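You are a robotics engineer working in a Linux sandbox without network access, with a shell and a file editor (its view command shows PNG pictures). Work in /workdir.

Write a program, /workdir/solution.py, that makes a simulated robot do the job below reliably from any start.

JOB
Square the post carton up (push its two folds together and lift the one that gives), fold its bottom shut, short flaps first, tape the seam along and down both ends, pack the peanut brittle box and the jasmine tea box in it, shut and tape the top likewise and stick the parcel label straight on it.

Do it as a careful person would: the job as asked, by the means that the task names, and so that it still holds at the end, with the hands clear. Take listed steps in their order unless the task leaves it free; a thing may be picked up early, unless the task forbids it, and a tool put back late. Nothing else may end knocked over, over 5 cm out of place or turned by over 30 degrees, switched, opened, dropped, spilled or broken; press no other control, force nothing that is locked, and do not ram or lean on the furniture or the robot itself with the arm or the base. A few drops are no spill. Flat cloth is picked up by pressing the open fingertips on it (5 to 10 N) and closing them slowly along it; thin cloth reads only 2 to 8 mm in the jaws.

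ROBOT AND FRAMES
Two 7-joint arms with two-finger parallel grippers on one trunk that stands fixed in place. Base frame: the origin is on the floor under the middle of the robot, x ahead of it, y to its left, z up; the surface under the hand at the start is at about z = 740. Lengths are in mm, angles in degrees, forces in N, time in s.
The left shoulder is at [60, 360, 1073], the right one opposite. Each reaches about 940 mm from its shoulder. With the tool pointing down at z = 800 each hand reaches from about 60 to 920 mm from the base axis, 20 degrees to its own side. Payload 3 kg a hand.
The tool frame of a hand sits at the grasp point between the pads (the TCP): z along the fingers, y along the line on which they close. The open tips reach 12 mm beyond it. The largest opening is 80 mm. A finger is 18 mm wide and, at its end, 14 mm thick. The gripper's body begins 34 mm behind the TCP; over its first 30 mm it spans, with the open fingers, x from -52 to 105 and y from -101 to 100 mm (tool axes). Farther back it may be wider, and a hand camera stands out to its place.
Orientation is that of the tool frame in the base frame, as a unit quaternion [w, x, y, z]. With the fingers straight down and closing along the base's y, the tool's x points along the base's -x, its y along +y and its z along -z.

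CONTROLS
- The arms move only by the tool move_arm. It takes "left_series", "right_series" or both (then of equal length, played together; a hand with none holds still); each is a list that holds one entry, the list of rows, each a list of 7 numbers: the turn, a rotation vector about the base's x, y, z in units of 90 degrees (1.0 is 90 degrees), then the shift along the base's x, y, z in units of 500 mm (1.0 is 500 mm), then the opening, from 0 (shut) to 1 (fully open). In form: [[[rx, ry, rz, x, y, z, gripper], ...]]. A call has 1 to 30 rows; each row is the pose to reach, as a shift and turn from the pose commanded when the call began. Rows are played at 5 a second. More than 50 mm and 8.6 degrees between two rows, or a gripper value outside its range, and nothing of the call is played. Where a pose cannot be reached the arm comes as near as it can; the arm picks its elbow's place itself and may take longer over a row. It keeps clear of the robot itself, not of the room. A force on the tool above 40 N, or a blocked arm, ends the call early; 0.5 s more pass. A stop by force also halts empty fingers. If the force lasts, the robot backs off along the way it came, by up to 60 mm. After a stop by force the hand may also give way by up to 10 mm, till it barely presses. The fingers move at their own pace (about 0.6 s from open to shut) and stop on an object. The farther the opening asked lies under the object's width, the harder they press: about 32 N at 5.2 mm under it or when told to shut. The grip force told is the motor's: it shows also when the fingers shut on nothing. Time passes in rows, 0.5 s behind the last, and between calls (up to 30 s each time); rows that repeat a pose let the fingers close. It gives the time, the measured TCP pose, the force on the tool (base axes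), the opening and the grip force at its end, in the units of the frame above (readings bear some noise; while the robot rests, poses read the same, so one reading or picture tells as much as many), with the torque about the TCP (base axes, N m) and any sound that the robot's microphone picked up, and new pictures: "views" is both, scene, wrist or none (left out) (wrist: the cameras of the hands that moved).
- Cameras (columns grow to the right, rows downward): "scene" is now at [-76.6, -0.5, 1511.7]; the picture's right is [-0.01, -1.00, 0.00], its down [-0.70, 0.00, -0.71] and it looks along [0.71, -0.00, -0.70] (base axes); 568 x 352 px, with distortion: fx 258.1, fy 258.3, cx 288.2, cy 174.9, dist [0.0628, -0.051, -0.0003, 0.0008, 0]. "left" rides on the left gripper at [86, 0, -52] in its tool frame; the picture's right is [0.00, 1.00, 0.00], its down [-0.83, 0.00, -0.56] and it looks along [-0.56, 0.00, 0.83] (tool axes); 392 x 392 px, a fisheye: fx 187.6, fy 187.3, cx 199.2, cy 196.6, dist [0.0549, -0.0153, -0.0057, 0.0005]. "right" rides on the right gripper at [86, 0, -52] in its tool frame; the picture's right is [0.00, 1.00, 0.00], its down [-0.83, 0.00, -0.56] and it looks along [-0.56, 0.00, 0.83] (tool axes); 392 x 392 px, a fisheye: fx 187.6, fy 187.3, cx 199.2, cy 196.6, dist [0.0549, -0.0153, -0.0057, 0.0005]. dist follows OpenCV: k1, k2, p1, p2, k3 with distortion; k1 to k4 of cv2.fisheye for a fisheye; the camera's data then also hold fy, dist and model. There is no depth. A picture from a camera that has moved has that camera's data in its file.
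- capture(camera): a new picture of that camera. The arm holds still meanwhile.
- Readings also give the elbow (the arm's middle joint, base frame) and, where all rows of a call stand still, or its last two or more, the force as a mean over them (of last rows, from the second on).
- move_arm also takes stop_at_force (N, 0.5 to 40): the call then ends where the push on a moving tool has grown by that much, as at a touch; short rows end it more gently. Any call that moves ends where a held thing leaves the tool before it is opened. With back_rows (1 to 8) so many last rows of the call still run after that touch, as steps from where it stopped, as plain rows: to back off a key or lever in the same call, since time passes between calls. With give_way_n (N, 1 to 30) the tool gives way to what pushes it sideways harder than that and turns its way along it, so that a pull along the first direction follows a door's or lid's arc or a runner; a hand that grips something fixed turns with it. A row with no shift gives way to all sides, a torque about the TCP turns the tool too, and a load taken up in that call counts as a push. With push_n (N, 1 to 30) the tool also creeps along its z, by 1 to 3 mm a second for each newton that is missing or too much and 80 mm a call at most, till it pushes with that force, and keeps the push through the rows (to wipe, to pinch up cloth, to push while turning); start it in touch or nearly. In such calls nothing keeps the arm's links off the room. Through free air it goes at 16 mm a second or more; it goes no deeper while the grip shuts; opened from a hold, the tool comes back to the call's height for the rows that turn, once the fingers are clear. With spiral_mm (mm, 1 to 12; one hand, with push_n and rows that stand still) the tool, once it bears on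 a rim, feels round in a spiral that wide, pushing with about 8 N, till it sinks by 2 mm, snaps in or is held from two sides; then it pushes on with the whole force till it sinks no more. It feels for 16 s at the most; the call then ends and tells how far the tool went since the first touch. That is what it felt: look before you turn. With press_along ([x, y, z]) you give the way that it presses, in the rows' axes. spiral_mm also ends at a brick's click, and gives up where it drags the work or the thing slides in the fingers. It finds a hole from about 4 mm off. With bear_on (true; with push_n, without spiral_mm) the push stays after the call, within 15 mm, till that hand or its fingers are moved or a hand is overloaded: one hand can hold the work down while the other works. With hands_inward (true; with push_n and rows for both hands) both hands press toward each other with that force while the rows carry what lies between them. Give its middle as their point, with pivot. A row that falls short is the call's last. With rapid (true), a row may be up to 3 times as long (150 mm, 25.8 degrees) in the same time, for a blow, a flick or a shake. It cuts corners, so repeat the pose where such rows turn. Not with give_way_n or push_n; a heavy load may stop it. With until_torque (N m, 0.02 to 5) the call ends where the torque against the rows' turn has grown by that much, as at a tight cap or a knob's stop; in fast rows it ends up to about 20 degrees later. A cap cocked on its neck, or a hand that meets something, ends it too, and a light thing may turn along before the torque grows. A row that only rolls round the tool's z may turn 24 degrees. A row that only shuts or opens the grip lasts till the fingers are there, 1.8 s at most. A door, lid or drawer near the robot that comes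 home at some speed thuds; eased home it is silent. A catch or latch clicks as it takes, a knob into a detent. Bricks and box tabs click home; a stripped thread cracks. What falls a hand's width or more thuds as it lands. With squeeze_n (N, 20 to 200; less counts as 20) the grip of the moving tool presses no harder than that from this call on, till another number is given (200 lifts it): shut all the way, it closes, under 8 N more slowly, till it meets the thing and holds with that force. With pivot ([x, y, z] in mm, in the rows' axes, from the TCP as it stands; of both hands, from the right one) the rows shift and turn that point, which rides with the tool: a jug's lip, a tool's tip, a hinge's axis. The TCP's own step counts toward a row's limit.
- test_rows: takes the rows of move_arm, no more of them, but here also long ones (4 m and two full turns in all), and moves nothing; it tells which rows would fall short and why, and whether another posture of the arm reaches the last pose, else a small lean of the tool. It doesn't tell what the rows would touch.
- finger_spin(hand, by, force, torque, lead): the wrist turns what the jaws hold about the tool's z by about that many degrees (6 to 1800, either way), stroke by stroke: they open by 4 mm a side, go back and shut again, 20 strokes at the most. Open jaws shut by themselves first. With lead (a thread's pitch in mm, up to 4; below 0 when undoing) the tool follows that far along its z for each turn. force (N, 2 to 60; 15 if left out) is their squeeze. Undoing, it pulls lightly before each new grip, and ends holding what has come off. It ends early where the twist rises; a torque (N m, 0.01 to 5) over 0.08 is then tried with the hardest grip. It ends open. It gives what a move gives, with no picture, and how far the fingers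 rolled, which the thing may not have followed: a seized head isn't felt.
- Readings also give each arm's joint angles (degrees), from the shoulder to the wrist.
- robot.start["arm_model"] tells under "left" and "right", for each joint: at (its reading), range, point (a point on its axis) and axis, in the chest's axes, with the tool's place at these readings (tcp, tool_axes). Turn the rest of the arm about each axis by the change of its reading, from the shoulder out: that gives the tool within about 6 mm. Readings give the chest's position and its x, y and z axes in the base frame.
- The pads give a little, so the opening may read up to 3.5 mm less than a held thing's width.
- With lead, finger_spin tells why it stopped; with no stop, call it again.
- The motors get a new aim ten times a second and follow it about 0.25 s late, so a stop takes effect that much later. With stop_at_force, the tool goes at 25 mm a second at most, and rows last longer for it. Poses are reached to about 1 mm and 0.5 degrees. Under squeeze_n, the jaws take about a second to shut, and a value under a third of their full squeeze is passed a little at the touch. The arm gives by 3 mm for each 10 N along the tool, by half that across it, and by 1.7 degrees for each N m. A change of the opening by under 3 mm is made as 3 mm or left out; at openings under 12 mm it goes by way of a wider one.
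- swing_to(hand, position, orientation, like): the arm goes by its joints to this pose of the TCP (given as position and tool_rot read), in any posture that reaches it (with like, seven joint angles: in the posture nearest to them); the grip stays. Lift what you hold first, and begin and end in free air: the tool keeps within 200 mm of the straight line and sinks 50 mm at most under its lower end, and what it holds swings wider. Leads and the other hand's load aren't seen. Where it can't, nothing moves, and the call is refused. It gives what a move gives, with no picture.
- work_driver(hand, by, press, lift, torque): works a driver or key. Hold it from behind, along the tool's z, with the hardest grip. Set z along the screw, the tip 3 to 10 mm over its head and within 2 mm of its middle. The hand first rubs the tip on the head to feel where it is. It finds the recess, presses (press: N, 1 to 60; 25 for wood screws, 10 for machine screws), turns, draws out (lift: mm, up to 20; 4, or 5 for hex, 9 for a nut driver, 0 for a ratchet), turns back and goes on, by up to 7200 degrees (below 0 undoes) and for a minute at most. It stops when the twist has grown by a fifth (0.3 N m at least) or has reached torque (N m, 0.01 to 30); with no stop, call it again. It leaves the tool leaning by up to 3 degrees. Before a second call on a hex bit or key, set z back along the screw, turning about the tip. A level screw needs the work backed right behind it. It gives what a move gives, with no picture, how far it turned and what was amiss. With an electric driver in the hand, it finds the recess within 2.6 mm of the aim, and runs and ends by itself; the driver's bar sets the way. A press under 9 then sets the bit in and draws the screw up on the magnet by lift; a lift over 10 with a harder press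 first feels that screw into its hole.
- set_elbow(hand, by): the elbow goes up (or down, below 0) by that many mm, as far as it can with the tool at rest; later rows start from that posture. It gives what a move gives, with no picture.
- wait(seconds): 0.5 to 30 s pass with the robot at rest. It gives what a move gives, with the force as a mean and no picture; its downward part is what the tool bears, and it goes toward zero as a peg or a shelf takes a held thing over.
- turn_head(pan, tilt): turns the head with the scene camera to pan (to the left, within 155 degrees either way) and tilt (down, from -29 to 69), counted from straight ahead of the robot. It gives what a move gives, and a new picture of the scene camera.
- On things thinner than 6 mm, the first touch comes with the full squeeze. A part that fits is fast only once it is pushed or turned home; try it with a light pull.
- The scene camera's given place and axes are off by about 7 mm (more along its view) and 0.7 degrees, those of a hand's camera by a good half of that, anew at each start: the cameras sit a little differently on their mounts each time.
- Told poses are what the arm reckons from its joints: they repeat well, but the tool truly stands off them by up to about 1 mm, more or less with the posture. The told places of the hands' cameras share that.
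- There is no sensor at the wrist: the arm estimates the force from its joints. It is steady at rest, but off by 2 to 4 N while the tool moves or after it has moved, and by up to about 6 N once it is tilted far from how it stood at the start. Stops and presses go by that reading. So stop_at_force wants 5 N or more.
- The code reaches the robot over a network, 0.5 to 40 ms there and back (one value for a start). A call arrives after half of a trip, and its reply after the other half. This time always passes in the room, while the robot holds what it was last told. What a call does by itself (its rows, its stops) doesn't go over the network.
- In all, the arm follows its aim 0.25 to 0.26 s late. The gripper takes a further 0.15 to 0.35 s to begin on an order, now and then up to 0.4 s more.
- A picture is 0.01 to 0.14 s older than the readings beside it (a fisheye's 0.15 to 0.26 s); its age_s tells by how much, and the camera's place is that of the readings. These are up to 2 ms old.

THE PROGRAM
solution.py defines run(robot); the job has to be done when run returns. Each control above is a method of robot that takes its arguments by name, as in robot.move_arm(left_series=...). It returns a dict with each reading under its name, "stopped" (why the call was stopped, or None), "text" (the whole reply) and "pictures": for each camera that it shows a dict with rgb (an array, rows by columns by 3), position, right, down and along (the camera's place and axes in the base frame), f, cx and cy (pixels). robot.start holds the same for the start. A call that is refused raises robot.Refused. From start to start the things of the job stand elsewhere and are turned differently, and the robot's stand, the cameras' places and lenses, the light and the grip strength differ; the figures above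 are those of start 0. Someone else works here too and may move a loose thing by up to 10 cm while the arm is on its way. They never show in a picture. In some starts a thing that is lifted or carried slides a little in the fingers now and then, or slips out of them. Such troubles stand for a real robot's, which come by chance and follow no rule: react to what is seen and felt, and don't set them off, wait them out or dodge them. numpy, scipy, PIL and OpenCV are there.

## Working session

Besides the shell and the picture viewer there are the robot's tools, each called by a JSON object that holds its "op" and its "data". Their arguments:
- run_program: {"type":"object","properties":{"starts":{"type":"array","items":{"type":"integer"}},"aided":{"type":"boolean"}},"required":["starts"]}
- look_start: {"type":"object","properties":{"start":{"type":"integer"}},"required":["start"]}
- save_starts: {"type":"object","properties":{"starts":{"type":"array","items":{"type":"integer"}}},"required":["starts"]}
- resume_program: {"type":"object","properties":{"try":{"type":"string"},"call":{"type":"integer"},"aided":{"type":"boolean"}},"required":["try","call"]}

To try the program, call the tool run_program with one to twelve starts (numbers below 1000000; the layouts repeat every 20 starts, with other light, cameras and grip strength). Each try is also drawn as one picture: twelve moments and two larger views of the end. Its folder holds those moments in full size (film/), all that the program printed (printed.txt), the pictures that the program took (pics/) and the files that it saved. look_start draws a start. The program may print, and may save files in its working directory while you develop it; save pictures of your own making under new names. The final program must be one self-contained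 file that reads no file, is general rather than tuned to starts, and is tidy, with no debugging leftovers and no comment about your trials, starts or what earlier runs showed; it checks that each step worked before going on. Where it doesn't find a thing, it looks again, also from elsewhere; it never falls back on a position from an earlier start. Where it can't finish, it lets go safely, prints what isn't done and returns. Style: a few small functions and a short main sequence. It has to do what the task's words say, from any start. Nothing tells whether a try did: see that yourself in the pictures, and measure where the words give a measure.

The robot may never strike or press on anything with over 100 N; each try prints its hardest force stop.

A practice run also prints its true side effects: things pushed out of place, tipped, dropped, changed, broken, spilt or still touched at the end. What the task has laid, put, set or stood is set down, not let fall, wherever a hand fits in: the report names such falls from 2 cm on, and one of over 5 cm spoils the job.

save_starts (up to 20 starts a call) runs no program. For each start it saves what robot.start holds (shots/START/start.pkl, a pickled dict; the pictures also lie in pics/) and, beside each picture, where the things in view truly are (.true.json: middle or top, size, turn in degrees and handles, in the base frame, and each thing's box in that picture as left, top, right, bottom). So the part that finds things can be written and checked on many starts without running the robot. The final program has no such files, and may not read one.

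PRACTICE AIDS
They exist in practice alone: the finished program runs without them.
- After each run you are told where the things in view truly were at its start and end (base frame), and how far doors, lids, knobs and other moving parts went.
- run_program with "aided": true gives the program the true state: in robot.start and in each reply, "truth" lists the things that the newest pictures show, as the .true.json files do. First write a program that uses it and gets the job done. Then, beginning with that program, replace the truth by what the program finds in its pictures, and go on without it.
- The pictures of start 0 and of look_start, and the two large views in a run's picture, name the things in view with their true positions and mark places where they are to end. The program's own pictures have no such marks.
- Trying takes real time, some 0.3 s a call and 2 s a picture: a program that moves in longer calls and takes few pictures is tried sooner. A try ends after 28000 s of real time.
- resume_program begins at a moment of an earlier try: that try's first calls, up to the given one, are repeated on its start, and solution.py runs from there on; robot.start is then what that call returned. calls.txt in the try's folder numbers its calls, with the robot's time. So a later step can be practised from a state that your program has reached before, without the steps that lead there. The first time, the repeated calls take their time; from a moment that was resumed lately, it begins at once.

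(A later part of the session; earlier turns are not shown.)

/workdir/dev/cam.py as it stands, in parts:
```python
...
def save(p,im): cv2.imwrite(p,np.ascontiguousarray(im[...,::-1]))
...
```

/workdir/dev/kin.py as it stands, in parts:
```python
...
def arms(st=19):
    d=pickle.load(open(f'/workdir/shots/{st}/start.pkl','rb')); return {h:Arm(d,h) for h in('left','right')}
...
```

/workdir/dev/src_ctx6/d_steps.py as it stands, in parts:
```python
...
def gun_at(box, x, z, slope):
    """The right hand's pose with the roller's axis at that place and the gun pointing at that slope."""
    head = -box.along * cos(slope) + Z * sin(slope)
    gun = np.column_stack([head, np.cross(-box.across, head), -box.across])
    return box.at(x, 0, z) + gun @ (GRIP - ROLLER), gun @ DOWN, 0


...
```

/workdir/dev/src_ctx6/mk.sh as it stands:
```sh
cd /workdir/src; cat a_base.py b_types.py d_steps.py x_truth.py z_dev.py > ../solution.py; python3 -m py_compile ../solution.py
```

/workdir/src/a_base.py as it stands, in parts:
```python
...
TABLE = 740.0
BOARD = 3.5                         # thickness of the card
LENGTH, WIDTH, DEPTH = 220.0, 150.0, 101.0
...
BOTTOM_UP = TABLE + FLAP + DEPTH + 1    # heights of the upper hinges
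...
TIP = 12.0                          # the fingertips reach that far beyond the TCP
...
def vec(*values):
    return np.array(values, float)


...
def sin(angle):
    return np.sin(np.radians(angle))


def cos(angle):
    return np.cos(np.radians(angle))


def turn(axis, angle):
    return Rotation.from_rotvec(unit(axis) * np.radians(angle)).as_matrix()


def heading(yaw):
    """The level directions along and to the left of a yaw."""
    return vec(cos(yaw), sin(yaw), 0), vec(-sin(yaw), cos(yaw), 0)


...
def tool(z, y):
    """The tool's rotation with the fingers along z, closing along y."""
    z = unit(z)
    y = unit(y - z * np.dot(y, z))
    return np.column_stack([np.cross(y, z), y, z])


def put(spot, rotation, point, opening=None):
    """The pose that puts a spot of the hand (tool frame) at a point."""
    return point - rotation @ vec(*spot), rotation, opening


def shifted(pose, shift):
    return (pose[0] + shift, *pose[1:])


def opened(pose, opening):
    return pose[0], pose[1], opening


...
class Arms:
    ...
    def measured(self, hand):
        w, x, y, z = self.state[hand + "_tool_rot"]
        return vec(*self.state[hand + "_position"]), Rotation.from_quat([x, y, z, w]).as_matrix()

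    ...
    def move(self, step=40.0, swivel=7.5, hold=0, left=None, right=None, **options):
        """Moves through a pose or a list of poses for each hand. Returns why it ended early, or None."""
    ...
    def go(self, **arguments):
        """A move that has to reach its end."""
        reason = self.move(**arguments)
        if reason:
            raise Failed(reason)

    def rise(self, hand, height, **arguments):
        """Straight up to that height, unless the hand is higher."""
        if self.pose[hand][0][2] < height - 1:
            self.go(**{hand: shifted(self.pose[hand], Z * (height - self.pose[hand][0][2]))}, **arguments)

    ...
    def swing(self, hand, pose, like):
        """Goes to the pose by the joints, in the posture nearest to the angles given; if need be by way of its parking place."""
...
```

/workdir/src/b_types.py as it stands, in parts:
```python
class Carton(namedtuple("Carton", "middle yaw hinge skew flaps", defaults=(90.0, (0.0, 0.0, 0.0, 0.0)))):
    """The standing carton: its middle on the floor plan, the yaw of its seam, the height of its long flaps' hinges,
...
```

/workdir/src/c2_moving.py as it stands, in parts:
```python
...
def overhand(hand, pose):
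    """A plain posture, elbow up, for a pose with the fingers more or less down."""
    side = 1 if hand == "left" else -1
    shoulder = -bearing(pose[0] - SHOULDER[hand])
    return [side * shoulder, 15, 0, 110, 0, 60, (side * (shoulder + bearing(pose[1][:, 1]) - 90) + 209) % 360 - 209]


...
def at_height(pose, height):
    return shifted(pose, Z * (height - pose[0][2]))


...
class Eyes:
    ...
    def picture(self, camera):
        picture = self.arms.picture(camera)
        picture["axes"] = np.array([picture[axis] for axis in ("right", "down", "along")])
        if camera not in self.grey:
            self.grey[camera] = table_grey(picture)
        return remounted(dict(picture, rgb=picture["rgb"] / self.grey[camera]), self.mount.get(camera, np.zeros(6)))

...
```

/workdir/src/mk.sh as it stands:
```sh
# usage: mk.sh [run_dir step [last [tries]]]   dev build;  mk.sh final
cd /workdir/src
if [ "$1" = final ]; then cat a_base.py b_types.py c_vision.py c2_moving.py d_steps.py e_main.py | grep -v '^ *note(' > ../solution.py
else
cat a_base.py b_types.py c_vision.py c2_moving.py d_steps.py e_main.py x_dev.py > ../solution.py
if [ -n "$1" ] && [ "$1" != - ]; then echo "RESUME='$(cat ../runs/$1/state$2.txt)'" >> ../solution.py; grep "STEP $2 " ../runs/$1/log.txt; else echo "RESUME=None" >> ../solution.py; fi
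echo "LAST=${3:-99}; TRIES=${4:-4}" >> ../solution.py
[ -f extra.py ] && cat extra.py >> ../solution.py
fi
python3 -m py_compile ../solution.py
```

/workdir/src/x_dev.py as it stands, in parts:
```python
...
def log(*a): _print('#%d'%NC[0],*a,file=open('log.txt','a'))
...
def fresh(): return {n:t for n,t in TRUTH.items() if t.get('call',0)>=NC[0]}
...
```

```bash
cd /workdir/src; cat > extra.py <<'E'
def job(arms,eyes):
    def exp():
        arms.pose={'left':(*arms.measured('left'),40),'right':(*arms.measured('right'),0)}
        box=eyes.box=Carton(vec(595.1,-232.6,0),3.9,BOTTOM_UP,90,(90,)*4); gun_at=partial(gun_pose,box,0)
        def show(t): s=arms.state; log(t,s['left_position'],s['left_wrist_force'],s['left_moment'],'|',s['right_wrist_force'],s['right_grip_width'],s['stopped'],[v for k,v in s.items() if 'sound' in k])
        show('start'); arms.pose['right']=gun_at(115,-52,-100)
        for z in -40,-28,-16,-8,-4:
            arms.move(right=gun_at(115,z,-100),step=4); show(z)
        for p in (114.5,0,-100.5),(114,5,-101),(111,8,-102.5),(109,10,-104),(100,10.5,-109):
            arms.move(right=gun_at(*p),step=4); show(p); arms.picture('scene'); T=fresh(); log([ (k[12:],T[k].get('centre'),T[k].get('now'),T[k].get('tilt')) for k in T if 'carton' in k and 'top' not in k][:9])
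    for k in range(5): yield 'a',None
    yield 'exp',exp
E
sh mk.sh 090_start48 5 99 1
```

```text
#101 STEP 5 shut and tape the bottom
```

{"op": "resume_program", "data": {"try": "090_start48", "call": 176, "aided": true}}

```text
start 48: the program ran to its end; ended at 343 s after 15 calls; force stops 1, the hardest at 40 N; side effects: pc carton back bottom is still touched; pc carton front bottom is still touched; pc gun is still touched; picture: runs/092_start48/film.png
truly, at the start (base frame, mm): post carton middle [570.0, -179.0, 742.0], turned -102.0 degrees; peanut brittle box middle [481.0, 61.0, 758.0], turned -27.0 degrees; post carton inside top [526.0, -169.0, 818.0], turned -102.0 degrees; jasmine tea box middle [609.0, 204.0, 760.0], turned -36.0 degrees; parcel label middle [742.0, 23.0, 815.0], turned -89.0 degrees; post carton front bottom flap middle [483.0, -160.0, 742.0], turned to 0.0 degrees (shut 90.0, open 0.0); post carton left bottom flap middle [494.0, -127.0, 748.0], turned to 0.0 degrees (shut 90.0, open 0.0); post carton back bottom flap middle [452.0, -307.0, 751.0], turned to 0.0 degrees (shut 90.0, open 0.0); post carton left wall middle [577.0, -144.0, 748.0], turned to 2.0 degrees (shut 90.0, open 0.0); post carton back wall middle [539.0, -325.0, 751.0], turned to 178.0 degrees (shut 90.0, open 0.0); label feeder middle [768.0, 23.0, 777.0], turned -89.0 degrees; post carton left top flap middle [660.0, -162.0, 748.0], turned to 0.0 degrees (shut 90.0, open 0.0); post carton front top flap middle [656.0, -197.0, 742.0], turned to 0.0 degrees (shut 90.0, open 0.0); post carton back top flap middle [625.0, -344.0, 751.0], turned to 0.0 degrees (shut 90.0, open 0.0)
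truly, at the end (base frame, mm): post carton middle [597.0, -311.0, 866.0], turned 4.0 degrees; peanut brittle box middle [481.0, 61.0, 758.0], turned -27.0 degrees; jasmine tea box middle [609.0, 204.0, 760.0], turned -36.0 degrees; parcel label middle [742.0, 23.0, 815.0], turned -89.0 degrees; post carton left bottom flap middle [519.0, -239.0, 913.0], turned to 89.7 degrees (shut 90.0, open 0.0); red tape gun middle [697.0, -225.0, 1081.0], turned 4.0 degrees; post carton left wall middle [480.0, -242.0, 866.0], turned to 89.9 degrees (shut 90.0, open 0.0); post carton front bottom flap middle [595.0, -273.0, 917.0], turned to 89.9 degrees (shut 90.0, open 0.0); post carton back bottom flap middle [589.0, -195.0, 917.0], turned to 89.9 degrees (shut 90.0, open 0.0); post carton back wall middle [587.0, -157.0, 866.0], turned to 90.1 degrees (shut 90.0, open 0.0); post carton left top flap middle [480.0, -242.0, 782.0], turned to 0.0 degrees (shut 90.0, open 0.0); post carton front top flap middle [597.0, -310.0, 778.0], turned to 1.0 degrees (shut 90.0, open 0.0); post carton back top flap middle [587.0, -158.0, 778.0], turned to 0.5 degrees (shut 90.0, open 0.0); leaflet middle [964.0, -191.0, 873.0], turned -93.0 degrees; label feeder middle [768.0, 23.0, 777.0], turned -89.0 degrees
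truly, parts that move: post carton front bottom flap turns from 90 (shut) to 0 (open) degrees: 0 at the start, -1.5 to 90.3 on the way, 89.9 at the end; post carton left bottom flap turns from 90 (shut) to 0 (open) degrees: 0 at the start, 0 to 121.5 on the way, 89.7 at the end; post carton back bottom flap turns from 90 (shut) to 0 (open) degrees: 0 at the start, -2.1 to 90.3 on the way, 89.9 at the end; post carton left wall turns from 90 (shut) to 0 (open) degrees: 2 at the start, 2 to 132.7 on the way, 89.9 at the end; post carton back wall turns from 90 (shut) to 0 (open) degrees: 178 at the start, 47.3 to 178 on the way, 90.1 at the end; post carton left top flap turns from 90 (shut) to 0 (open) degrees: 0 at the start, 0 to 0 on the way, 0 at the end; post carton front top flap turns from 90 (shut) to 0 (open) degrees: 0 at the start, 0 to 3 on the way, 1 at the end; post carton back top flap turns from 90 (shut) to 0 (open) degrees: 0 at the start, -1.5 to 3.2 on the way, 0.5 at the end
#116 DONE 343.1
```

```bash
cd /workdir/runs; cut -c1-330 092_start48/log.txt
```

```text
#101 STEP 5 exp
#101 start [506.1, -241.0, 932.9] [-1.9, -0.7, 22.9] [0.29, -0.25, 0.05] | [2.8, 0.5, -2.4] 21.8 None []
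#102 -40 [505.8, -241.3, 933.2] [-2.1, -0.7, 22.5] [0.29, -0.24, 0.05] | [3.9, 0.6, -2.5] 21.8 None []
#103 -28 [505.8, -241.3, 933.2] [-2.1, -0.7, 22.3] [0.27, -0.24, 0.06] | [1.9, 0.1, -3.7] 21.8 None []
#104 -16 [505.8, -241.3, 933.2] [-2.1, -0.7, 22.3] [0.29, -0.25, 0.06] | [1.7, -0.2, -3.0] 21.8 None []
#105 -8 [505.8, -241.3, 933.3] [-2.2, -0.7, 22.4] [0.28, -0.23, 0.04] | [2.7, -1.4, -4.1] 21.8 None []
#106 -4 [505.8, -241.3, 933.3] [-2.2, -0.7, 22.8] [0.28, -0.24, 0.05] | [2.8, 0.1, -2.9] 21.8 None []
#107 (114.5, 0, -100.5) [505.5, -241.1, 933.6] [-2.5, -0.7, 23.3] [0.28, -0.24, 0.04] | [2.1, -0.2, -3.1] 21.8 None []
#108 [('', [596.0, -311.0, 869.0], None, 90), ('inside', None, None, None), ('left bottom flap', [516.0, -239.0, 914.0], 90.0, None), ('left wall', [479.0, -242.0, 866.0], 89.9, None), ('front bottom flap', [592.0, -273.0, 920.0], 90.3, None), ('back bottom flap', [587.0, -196.0, 920.0], 90.3, None), ('back wall', [585.0, -157.0
#109 (114, 5, -101) [505.4, -240.8, 933.6] [-1.4, -1.6, 3.3] [0.21, -0.12, 0.04] | [-1.5, 0.0, -1.5] 21.8 stopped in row 2 (left hand): the force on the tool passed its limit at 40 N (the readings are from after the stop); the commanded pose is now the measured one []
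#110 [('', [600.0, -310.0, 866.0], None, 90), ('inside', None, None, None), ('left bottom flap', [521.0, -239.0, 913.0], 89.7, None), ('left wall', [483.0, -241.0, 866.0], 89.9, None), ('front bottom flap', [597.0, -272.0, 917.0], 89.9, None), ('back bottom flap', [592.0, -195.0, 917.0], 89.9, None), ('back wall', [589.0, -157.0
#111 (111, 8, -102.5) [505.4, -240.9, 933.6] [-1.4, -1.5, 2.6] [0.2, -0.15, 0.04] | [0.5, -0.5, -1.5] 21.8 None []
#112 [('', [597.0, -311.0, 866.0], None, 90), ('inside', None, None, None), ('left bottom flap', [519.0, -239.0, 913.0], 89.7, None), ('left wall', [480.0, -242.0, 866.0], 89.9, None), ('front bottom flap', [595.0, -273.0, 917.0], 89.9, None), ('back bottom flap', [589.0, -195.0, 917.0], 89.9, None), ('back wall', [587.0, -157.0
#113 (109, 10, -104) [505.3, -241.1, 933.6] [-1.8, -1.2, 3.3] [0.17, -0.19, 0.0] | [-0.1, 0.1, -1.9] 21.8 None []
#114 [('', [597.0, -311.0, 866.0], None, 90), ('inside', None, None, None), ('left bottom flap', [519.0, -239.0, 913.0], 89.7, None), ('left wall', [480.0, -242.0, 866.0], 89.9, None), ('front bottom flap', [595.0, -273.0, 917.0], 89.9, None), ('back bottom flap', [589.0, -195.0, 917.0], 89.9, None), ('back wall', [587.0, -157.0
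#115 (100, 10.5, -109) [505.1, -241.1, 933.6] [-2.0, -1.4, 2.7] [0.18, -0.17, 0.02] | [-0.7, 0.1, 5.0] 21.8 None []
#116 [('', [597.0, -311.0, 866.0], None, 90), ('inside', None, None, None), ('left bottom flap', [519.0, -239.0, 913.0], 89.7, None), ('left wall', [480.0, -242.0, 866.0], 89.9, None), ('front bottom flap', [595.0, -273.0, 917.0], 89.9, None), ('back bottom flap', [589.0, -195.0, 917.0], 89.9, None), ('back wall', [587.0, -157.0
#116 DONE 343.1
```

```bash
cd /workdir/runs/090_start48; grep -n capture calls.txt | awk '{print $1}' | cut -d: -f1 | tr '\n' ' '; echo; ls pics/*.png | xargs -n1 basename | tr '\n' ' '
```

```text
6 7 8 12 15 18 24 27 30 33 34 38 41 43 49 59 84 86 101 103 110 117 124 131 133 146 153 161 165 169 172 174 192 200 204 208 211 213 231 239 243 252 260 264 268 271 273 
000_left.png 000_right.png 000_scene.png 001_scene.png 007_scene.png 008_left.png 009_right.png 014_right.png 017_right.png 021_right.png 028_left.png 032_left.png 035_left.png 039_scene.png 040_scene.png 045_right.png 048_left.png 051_left.png 059_right.png 072_right.png 105_right.png 107_right.png 126_right.png 128_right.png 136_right.png 144_right.png 152_right.png 160_right.png 163_right.png 178_right.png 186_right.png 195_right.png 199_right.png 203_right.png 207_right.png 209_right.png 229_right.png 238_right.png 242_right.png 246_right.png 249_right.png 252_right.png 271_right.png 280_right.png 284_right.png 296_right.png 304_right.png 309_right.png 313_right.png 316_right.png 318_right.png 
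```

```bash
cd /workdir/runs/090_start48; python3 -c "
from PIL import Image
o=Image.new('RGB',(1176,392))
for k,n in enumerate(['242','284','309']): o.paste(Image.open('pics/%s_right.png'%n).convert('RGB'),(392*k,0))
o.save('/tmp/m.png')"; cat pics/284_right.json | head -c 700
```

```text
{"position": [611.1, -563.8, 1060.2], "right": [0.0595, 0.9982, 0.0029], "down": [0.826, -0.0508, 0.5613], "along": [0.5605, -0.0309, -0.8276], "f": 187.6, "cx": 199.2, "cy": 196.6, "fy": 187.3, "dist": [0.0549, -0.0153, -0.0057, 0.0005], "model": "fisheye", "age_s": 0.183}
```

View /tmp/m.png

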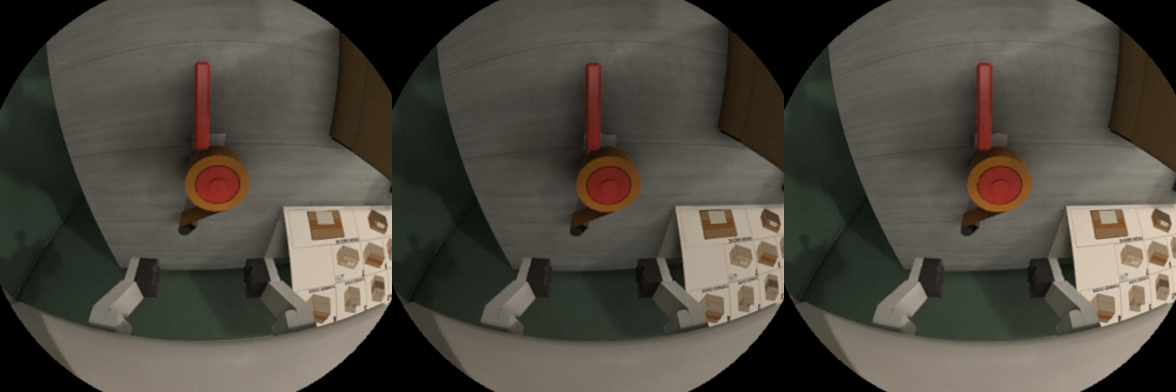

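```bash
cd /workdir/src; cat > extra.py <<'E'
def job(arms,eyes):
    def exp():
        arms.pose={'left':(*arms.measured('left'),0),'right':(*arms.measured('right'),70)}
        middle,yaw=vec(600.6,-287.6,0),0.2
        ahead, left = heading(yaw); upright = tool(-Z, ahead)
        def heel(angle): return middle + left * (191 - min(80, WIDTH * (1 - cos(angle)))) + Z * (TABLE + BOARD)
        def crest(angle): return heel(angle) - left * (LENGTH + WIDTH * cos(angle) + BOARD * sin(angle)) + Z * WIDTH * sin(angle)
        def anchor(angle, press=0):
            wall, outward = Z * sin(angle) - left * cos(angle), Z * cos(angle) + left * sin(angle)
            point = heel(angle) + wall * 12 + outward * (BOARD - press)
            return put((-9, 0, TIP), turn(ahead, -np.interp(angle, [40, 70], [0, 30])) @ upright, point)
        def fork(angle, press=0, away=0):
            away += max(0, 14 * (np.tan(np.radians(max(0, angle - 90))) - np.tan(np.radians(12))))
            point = crest(angle) + left * (70 / cos(12) - away) + Z * (BOARD - press)
            return put((0, 35, TIP), tool(left * sin(12) - Z * cos(12), left), point, 70)
        def weight(angle): return np.interp(angle, [16, 30, 60, 72, 100, 115], [0, -2, -2, 4, 4, 0])
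        def show(t):
            s=arms.state; arms.picture('scene'); T=fresh(); log(t,s['left_wrist_force'],'|',s['right_position'],s['right_wrist_force'],s['right_grip_width'],(s['stopped'] or '')[:20],T.get('post carton',{}).get('centre'),T.get('post carton',{}).get('tilt'),[T[k].get('now') for k in T if 'wall' in k])
        show('start')
        for a in np.linspace(76, 93, 6):
            arms.move(left=shifted(anchor(73, 1.5), left * 85 * (cos(73) - cos(a))),right=fork(a,weight(a)),step=5); show(a)
    for k in range(3): yield 'a',None
    yield 'exp',exp
E
sh mk.sh 090_start47 3 99 1; cd ../runs; for d in 090_*; do n=$(grep -m1 -n "w7[01].[0-9]  *$" $d/joints.txt | cut -d: -f1); echo $d $(awk -v n=$n 'NR==n-3||(NR>=n+2&&NR<=n+4)' $d/joints.txt | sed 's/^[0-9]* move_arm L [^F]*//; s/w[0-9.]* R [^F]*//' | cut -c1-45); done
```

```text
#50 STEP 3 square the carton up
090_start40 F[0, 29, 4] F[0, -29, 1] w0.0 F[-2, 2, 4] F[0, -2, 0] w70.1 F[-1, 7, 2] F[1, -5, 4] w70.4 F[0, -1, -1] F[0, -5, 9] w71.3
090_start41 F[0, 3, -2] F[1, 0, 1] w0.0 F[0, 8, 2] F[0, -3, 6] w70.1 F[-1, 0, 0] F[0, 0, 9] w71.2 F[0, 0, 0] F[-1, 0, 8] w71.2
090_start42 F[-3, 28, 9] F[0, -26, 0] w0.0 F[0, 2, 3] F[0, 0, 0] w70.0 F[0, 3, 0] F[0, -4, 5] w70.3 F[0, -1, -1] F[0, -3, 6] w71.0
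090_start43 F[0, 29, 7] F[0, -28, -1] w0.0 F[0, 14, 0] F[0, -12, 1] w72.2 F[0, 4, -5] F[0, -7, 12] w71.5 F[0, 0, -2] F[0, -3, 8] w71.8
090_start44 F[0, 5, 0] F[1, -3, 1] w0.0 F[-2, 8, 4] F[-1, -6, 7] w70.3 F[-1, 0, 0] F[0, -3, 10] w71.8 F[0, 0, 0] F[0, -2, 7] w71.8
090_start45 F[0, -2, 1] F[0, 0, 1] w0.0 F[0, 0, 0] F[-1, -3, 9] w70.8 F[0, 0, 0] F[-1, -3, 8] w70.8 F[0, -1, 1] F[0, 0, 3] w69.9
090_start46 F[0, 1, 1] F[0, 0, 0] w80.2 3 swing_to L [1, -43, 2, 150, 2, 73, 3] [379, F[0, 1, 0] F[0, -1, 0] w80.2
090_start47 F[0, 3, -2] F[0, -4, 1] w0.0 F[-1, 2, -4] F[0, -5, 13] w71.1 F[0, 0, 1] F[1, 0, 0] w70.2 stopped in row 5 78 wait L [13, 62, 33, 88, -8, 18, -55] [600,
090_start48 F[-4, 28, 8] F[1, -27, 0] w0.0 F[0, 13, 1] F[0, -13, 2] w71.7 F[0, 1, -1] F[0, -6, 12] w70.7 F[0, -3, 1] F[-1, -4, 10] w71.4
090_start49 F[-1, 28, 6] F[0, -23, 0] w0.0 F[0, 2, 3] F[0, 0, -1] w70.2 F[0, 5, 2] F[-2, -3, 6] w70.4 F[0, 0, 0] F[0, -1, 8] w71.3
```

{"op": "resume_program", "data": {"try": "090_start47", "call": 76, "aided": true}}

```text
start 47: the program ran to its end; ended at 132 s after 13 calls; force stops 0; side effects: pc carton right is still touched; pc carton back is still touched; picture: runs/093_start47/film.png
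truly, at the start (base frame, mm): post carton middle [584.0, -109.0, 742.0], turned -74.0 degrees; peanut brittle box middle [597.0, 151.0, 758.0], turned -131.0 degrees; post carton inside top [541.0, -121.0, 818.0], turned -74.0 degrees; jasmine tea box middle [573.0, 309.0, 760.0], turned 90.0 degrees; parcel label middle [772.0, 175.0, 815.0], turned -118.0 degrees; post carton back bottom flap middle [539.0, -277.0, 751.0], turned to 0.0 degrees (shut 90.0, open 0.0); post carton back wall middle [624.0, -254.0, 751.0], turned to 178.0 degrees (shut 90.0, open 0.0); post carton front bottom flap middle [499.0, -133.0, 742.0], turned to 0.0 degrees (shut 90.0, open 0.0); post carton left bottom flap middle [493.0, -98.0, 748.0], turned to 0.0 degrees (shut 90.0, open 0.0); post carton left wall middle [575.0, -75.0, 748.0], turned to 2.0 degrees (shut 90.0, open 0.0); post carton back top flap middle [710.0, -230.0, 751.0], turned to 0.0 degrees (shut 90.0, open 0.0); post carton front top flap middle [670.0, -85.0, 742.0], turned to 0.0 degrees (shut 90.0, open 0.0); post carton left top flap middle [657.0, -53.0, 748.0], turned to 0.0 degrees (shut 90.0, open 0.0); label feeder middle [795.0, 163.0, 777.0], turned -118.0 degrees; red tape gun middle [705.0, -451.0, 769.0], turned 7.0 degrees
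truly, at the end (base frame, mm): post carton middle [605.0, -284.0, 742.0], turned -90.0 degrees; peanut brittle box middle [597.0, 151.0, 758.0], turned -131.0 degrees; post carton inside top [560.0, -285.0, 818.0], turned -90.0 degrees; jasmine tea box middle [573.0, 309.0, 760.0], turned 90.0 degrees; parcel label middle [772.0, 175.0, 815.0], turned -118.0 degrees; post carton left wall middle [604.0, -168.0, 818.0], turned to 93.8 degrees (shut 90.0, open 0.0); post carton back wall middle [605.0, -274.0, 895.0], turned to 86.2 degrees (shut 90.0, open 0.0); post carton right wall middle [605.0, -391.0, 819.0], turned to 93.8 degrees (shut 90.0, open 0.0); post carton left bottom flap middle [519.0, -168.0, 818.0], turned to 0.0 degrees (shut 90.0, open 0.0); post carton left top flap middle [689.0, -167.0, 818.0], turned to 0.0 degrees (shut 90.0, open 0.0); post carton back bottom flap middle [516.0, -275.0, 895.0], turned to 0.0 degrees (shut 90.0, open 0.0); post carton right bottom flap middle [520.0, -392.0, 818.0], turned to -0.0 degrees (shut 90.0, open 0.0); post carton back top flap middle [694.0, -274.0, 895.0], turned to 0.0 degrees (shut 90.0, open 0.0); post carton right top flap middle [690.0, -391.0, 818.0], turned to -0.0 degrees (shut 90.0, open 0.0); post carton front bottom flap middle [516.0, -285.0, 742.0], turned to 0.1 degrees (shut 90.0, open 0.0); post carton front top flap middle [694.0, -284.0, 742.0], turned to 0.2 degrees (shut 90.0, open 0.0)
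truly, parts that move: post carton back bottom flap turns from 90 (shut) to 0 (open) degrees: 0 at the start, 0 to 0 on the way, 0 at the end; post carton back wall turns from 90 (shut) to 0 (open) degrees: 178 at the start, 86.2 to 178 on the way, 86.2 at the end; post carton front bottom flap turns from 90 (shut) to 0 (open) degrees: 0 at the start, 0 to 0.1 on the way, 0.1 at the end; post carton left bottom flap turns from 90 (shut) to 0 (open) degrees: 0 at the start, 0 to 0 on the way, 0 at the end; post carton left wall turns from 90 (shut) to 0 (open) degrees: 2 at the start, 2 to 93.8 on the way, 93.8 at the end; post carton back top flap turns from 90 (shut) to 0 (open) degrees: 0 at the start, 0 to 0 on the way, 0 at the end; post carton front top flap turns from 90 (shut) to 0 (open) degrees: 0 at the start, 0 to 0.2 on the way, 0.2 at the end; post carton left top flap turns from 90 (shut) to 0 (open) degrees: 0 at the start, 0 to 0 on the way, 0 at the end
#63 DONE 131.6
```

```bash
cd /workdir/runs; cut -c1-330 093_start47/log.txt
```

```text
#50 STEP 3 exp
#51 start [-1.0, 2.4, -4.4] | [602.2, -411.7, 897.4] [0.0, -5.9, 13.8] 71.1  [604.0, -287.0, 747.0] 3 [75.4, 104.6, 75.4]
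#53 76.0 [-0.7, 1.1, 0.8] | [601.6, -401.4, 896.4] [-0.7, -6.4, 19.4] 69.9  [605.0, -285.0, 742.0] 0 [75.7, 104.4, 75.7]
#55 79.4 [-0.7, -2.3, 0.0] | [601.7, -393.2, 898.2] [-0.3, -6.3, 17.5] 70.2  [605.0, -285.0, 742.0] 0 [78.9, 101.1, 78.9]
#57 82.8 [-0.9, -1.5, -1.4] | [601.8, -383.3, 899.6] [-0.9, -4.1, 18.8] 70.8  [605.0, -285.0, 742.0] 0 [82.8, 97.2, 82.8]
#59 86.2 [-1.1, -1.1, -0.8] | [601.7, -374.3, 900.5] [-1.7, -3.4, 16.9] 71.4  [605.0, -285.0, 742.0] 0 [86.3, 93.7, 86.3]
#61 89.6 [0.2, -2.3, -0.3] | [602.0, -364.4, 901.1] [-2.0, -2.9, 19.9] 72.3  [605.0, -285.0, 742.0] 0 [90.2, 89.8, 90.2]
#63 93.0 [-1.9, -2.1, -0.5] | [601.8, -355.3, 900.8] [-1.4, -1.4, 20.2] 72.6  [605.0, -284.0, 742.0] 0 [93.8, 86.2, 93.8]
#63 DONE 131.6
```

```bash
cd /workdir/runs; grep -h -o "[^#]*short by[^;]*" */log.txt */printed.txt 2>/dev/null | sed 's/^[0-9]* //' | cut -c1-260 | sort | uniq | awk 'NR%3==0' | head -20; grep -h "Backing\|NOT DONE" */log.txt | sed 's/^#[0-9]* //; s/[0-9.]\+/N/g' | cut -c1-130 | sort | uniq -c | sort -rn | head -30; cat 091_start46/log.txt | sed -n 3,30p | cut -c1-200 | head -40
```

```text
<run_path>.Failed: row 25 (row 25: joint 2, 7 at its end (1 is at the shoulder); short by 1.0 mm and 8.0 degrees)
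Backing off: row 13 (row 13: the arm would meet the robot's body; short by 3.0 mm and 1.0 degrees)
NOT DONE exp Failed('row 8 (row 8: joint 7 at its end (1 is at the shoulder); short by 19.0 mm and 0.0 degrees)')
OFF 23 time_s: 90.3 left_position: [482.4, -259.0, 960.7] left_tool_rot: [0.02, 0.677, 0.736, 0.003] left_wrist_force: [-0.9, -0.2, 7.8] left_moment: [-0.25, -0.48, -0.14] left_grip_width: 79.9 left_gripper_force: 0.0 left_joint angles: [46.3, 42.5, 13.7, 73.5
STOP SHORT row 1 (row 1: joint 7 at its end (1 is at the shoulder); short by 6.0 mm and 6.0 degrees)
STOP SHORT row 10 (row 10: the arm is stretched; short by 4.0 mm and 1.0 degrees)
STOP SHORT row 9 (row 9: joint 7 at its end (1 is at the shoulder); short by 6.0 mm and 6.0 degrees)
row 1 (row 1: the arm is stretched; short by 33.0 mm and 7.0 degrees) [ 791.  -641.8  852.6]
     14 Backing off: it found no way there; nothing moved
     11 Backing off: the tape has not taken
      5 NOT DONE shut and tape the bottom
      5 Backing off: stopped in row N (left hand): the force on the tool passed its limit at N N (the readings are from after the stop); t
      4 Backing off: the peanut brittle box is not between the fingers
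      4 Backing off: stopped in row N (right hand): the held thing left the tool; the commanded pose is now the measured one
      4 Backing off: stopped in row N (left hand): the held thing left the tool; the commanded pose is now the measured one
      3 Backing off: the peanut brittle box catches on something
      2 NOT DONE take the label
      2 NOT DONE shut and tape the bottom Failed('the tape has not taken')
      2 NOT DONE make room round the boxes
      2 Backing off: the peanut brittle box is not to be seen
      2 Backing off: the jasmine tea box is not between the fingers
      2 Backing off: the gun has slid in the fingers
      2 Backing off: stopped in row N (left hand): the force on the tool changed by as much as was asked; the commanded pose now lies on t
      2 Backing off: row N (row N: joint N at its end (N is at the shoulder); short by N mm and N degrees)
      1 NOT DONE stick the label on Failed('stopped in row N (left hand): the force on the tool passed its limit at N N (the readings are 
      1 NOT DONE pack the peanut brittle box Failed('the peanut brittle box catches on something')
      1 NOT DONE pack the peanut brittle box Failed('row N (row N: joint N at its end (N is at the shoulder); short by N mm and N degrees)
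      1 NOT DONE pack the peanut brittle box
      1 NOT DONE pack the jasmine tea box Refused('it found no way there; nothing moved')
      1 NOT DONE pack the jasmine tea box
      1 NOT DONE exp Failed('row N (row N: joint N at its end (N is at the shoulder); short by N mm and N degrees)')
      1 NOT DONE exp
      1 Backing off: stopped in row N (right hand): the force on the tool passed its limit at N N (the readings are from after the stop); 
      1 Backing off: row N (row N: the arm would meet the robot's body; short by N mm and N degrees)
#33 48 46.4 18.0 [-0.7, 0.5, 0.4] stopped in row 3 (left hand): the held thing left the tool; the commanded pose is now the measured one
#33 time_s: 89.9
left_position: [494.8, -64.8, 772.8]
left_tool_rot: [0.0, 0.729, -0.684, -0.001]
left_wrist_force: [-0.7, 0.5, 0.4]
left_mean force: [-0.67, 0.8, 0.85]
left_moment: [-0.27, 0.09, -0.08]
left_grip_width: 46.4
left_gripper_force: 18.0
left_joint angles: [86.5, 50.2, -43.2, 109.1, 51.3, 42.5, 106.4]
left_elbow: [133.9, 83.0, 1229.1]
right_position: [379.7, -560.0, 1120.1]
right_tool_rot: [0.001, 0.001, 1.0, -0.001]
right_wrist_force: [0.6, 0.7, 0.0]
right_mean force: [0.54, 0.62, 0.03]
right_moment: [-0.17, 0.05, -0.08]
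right_grip_width: 80.2
right_gripper_force: 0.1
right_joint angles: [-30.4, -32.5, -1.3, 142.9, -0.8, 69.4, -31.2]
right_elbow: [-27.0, -310.9, 1384.0]
left joints allow a turn about the tool's z of: [360.0, -20.0]
chest position: [-0.1, -0.1, 1073.0]
chest axes: [[1.0, 0.0, 0.0], [0.0, 1.0, 0.0], [0.0, 0.0, 1.0]]
head pan, tilt: [-10.1, 47.0]
stopped in row 3 (left hand): the held thing left the tool; the commanded pose is now the measured one
#34 wait 46.4 17.4 [-1.1, 0.9, 0.6] None
#35 {'name': 'peanut brittle box', 'centre': [495.0, -65.0, 758.0], 'size': [110.0, 52.0, 36.0], 'yaw': -86.0, 'tilt': 0, 'foot_top_z': [740.0, 776.0], 'call': 35}
#36 48 again 46.4 17.3 [-1.1, 0.7, 0.6] None
```

```bash
cd /workdir/src; cat > extra.py <<'E'
def job(arms,eyes):
    def exp():
        arms.pose['left']=g=(*arms.measured('left'),72)
        def show(t): s=arms.state; log(t,s['left_grip_width'],s['left_gripper_force'],s['left_wrist_force'],(s['stopped'] or '')[:50])
        def seq():
            for o in 48,72,50,49,60,48,45,72:
                arms.move(hold=3,squeeze_n=20,left=opened(arms.pose['left'],o)); show(o)
        seq()
        f=(g[0],turn(Z,180)@g[1],72)
        arms.rise('left',990); arms.swing('left',at_height(f,990),overhand('left',f)); arms.go(left=shifted(f,Z*35)); arms.go(left=f,step=5); seq()
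        arms.rise('left',990)
    for k in range(2): yield 'a',None
    yield 'exp',exp
E
sh mk.sh 090_start46 2 99 1
```

```text
#32 STEP 2 make room round the boxes
```

{"op": "resume_program", "data": {"try": "090_start46", "call": 39, "aided": true}}

```text
start 46: the program ran to its end; ended at 87 s after 21 calls; force stops 0; side effects: none; picture: runs/094_start46/film.png
truly, at the start (base frame, mm): peanut brittle box middle [489.0, -53.0, 758.0], turned -86.0 degrees; post carton inside top [609.0, -260.0, 818.0], turned -78.0 degrees; jasmine tea box middle [535.0, 158.0, 760.0], turned -99.0 degrees; parcel label middle [639.0, 20.0, 815.0], turned -89.0 degrees; post carton front bottom flap middle [566.0, -269.0, 742.0], turned to 0.0 degrees (shut 90.0, open 0.0); post carton left bottom flap middle [563.0, -234.0, 748.0], turned to 0.0 degrees (shut 90.0, open 0.0); post carton back bottom flap middle [596.0, -416.0, 751.0], turned to 0.0 degrees (shut 90.0, open 0.0); label feeder middle [665.0, 21.0, 777.0], turned -89.0 degrees; post carton left wall middle [646.0, -217.0, 748.0], turned to 2.0 degrees (shut 90.0, open 0.0); post carton back wall middle [683.0, -398.0, 751.0], turned to 178.0 degrees (shut 90.0, open 0.0)
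truly, at the end (base frame, mm): peanut brittle box middle [491.0, -53.0, 758.0], turned -87.0 degrees; post carton inside top [609.0, -260.0, 818.0], turned -78.0 degrees; jasmine tea box middle [535.0, 158.0, 760.0], turned -99.0 degrees; parcel label middle [639.0, 20.0, 815.0], turned -89.0 degrees; label feeder middle [665.0, 21.0, 777.0], turned -89.0 degrees; post carton left bottom flap middle [563.0, -234.0, 748.0], turned to 0.0 degrees (shut 90.0, open 0.0); post carton left wall middle [646.0, -217.0, 748.0], turned to 2.0 degrees (shut 90.0, open 0.0); post carton front bottom flap middle [566.0, -269.0, 742.0], turned to 0.0 degrees (shut 90.0, open 0.0); post carton left top flap middle [729.0, -200.0, 748.0], turned to 0.0 degrees (shut 90.0, open 0.0); post carton back bottom flap middle [596.0, -416.0, 751.0], turned to 0.0 degrees (shut 90.0, open 0.0)
truly, parts that move: post carton front bottom flap turns from 90 (shut) to 0 (open) degrees: 0 at the start, 0 to 0 on the way, 0 at the end; post carton left bottom flap turns from 90 (shut) to 0 (open) degrees: 0 at the start, 0 to 0 on the way, 0 at the end; post carton back bottom flap turns from 90 (shut) to 0 (open) degrees: 0 at the start, 0 to 0 on the way, 0 at the end; post carton left wall turns from 90 (shut) to 0 (open) degrees: 2 at the start, 2 to 2 on the way, 2 at the end; post carton back wall turns from 90 (shut) to 0 (open) degrees: 178 at the start, 178 to 178 on the way, 178 at the end; post carton left top flap turns from 90 (shut) to 0 (open) degrees: 0 at the start, 0 to 0 on the way, 0 at the end; post carton back top flap turns from 90 (shut) to 0 (open) degrees: 0 at the start, 0 to 0 on the way, 0 at the end
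#53 DONE 87.0
```

```bash
cd /workdir/runs; cut -c1-330 094_start46/log.txt
```

```text
#32 STEP 2 exp
#33 48 49.8 8.6 [-0.6, 0.6, 0.9] 
#34 72 71.4 0.1 [-0.6, 0.4, 0.3] 
#35 50 50.9 2.6 [-0.7, 0.7, 1.2] 
#36 49 50.2 5.1 [-0.8, 0.5, 0.6] 
#37 60 60.0 0.1 [-0.7, 0.4, 0.4] 
#38 48 49.8 8.1 [-1.1, 0.8, 0.5] 
#39 45 49.0 13.8 [-1.0, 1.0, 0.9] 
#40 72 71.8 0.0 [-0.6, 0.5, 0.4] 
#45 48 50.2 7.2 [-1.1, -3.4, 2.5] 
#46 72 71.8 0.1 [-1.4, 0.1, -0.2] 
#47 50 50.5 4.1 [-1.2, 0.0, 0.3] 
#48 49 50.5 4.1 [-1.1, 0.1, 0.3] 
#49 60 59.7 0.1 [-1.4, 0.2, -0.3] 
#50 48 49.8 7.6 [-1.6, 0.2, -0.3] 
#51 45 49.0 12.7 [-1.4, -0.5, -0.4] 
#52 72 71.8 0.0 [-1.5, 0.1, -0.4] 
#53 DONE 87.0
```

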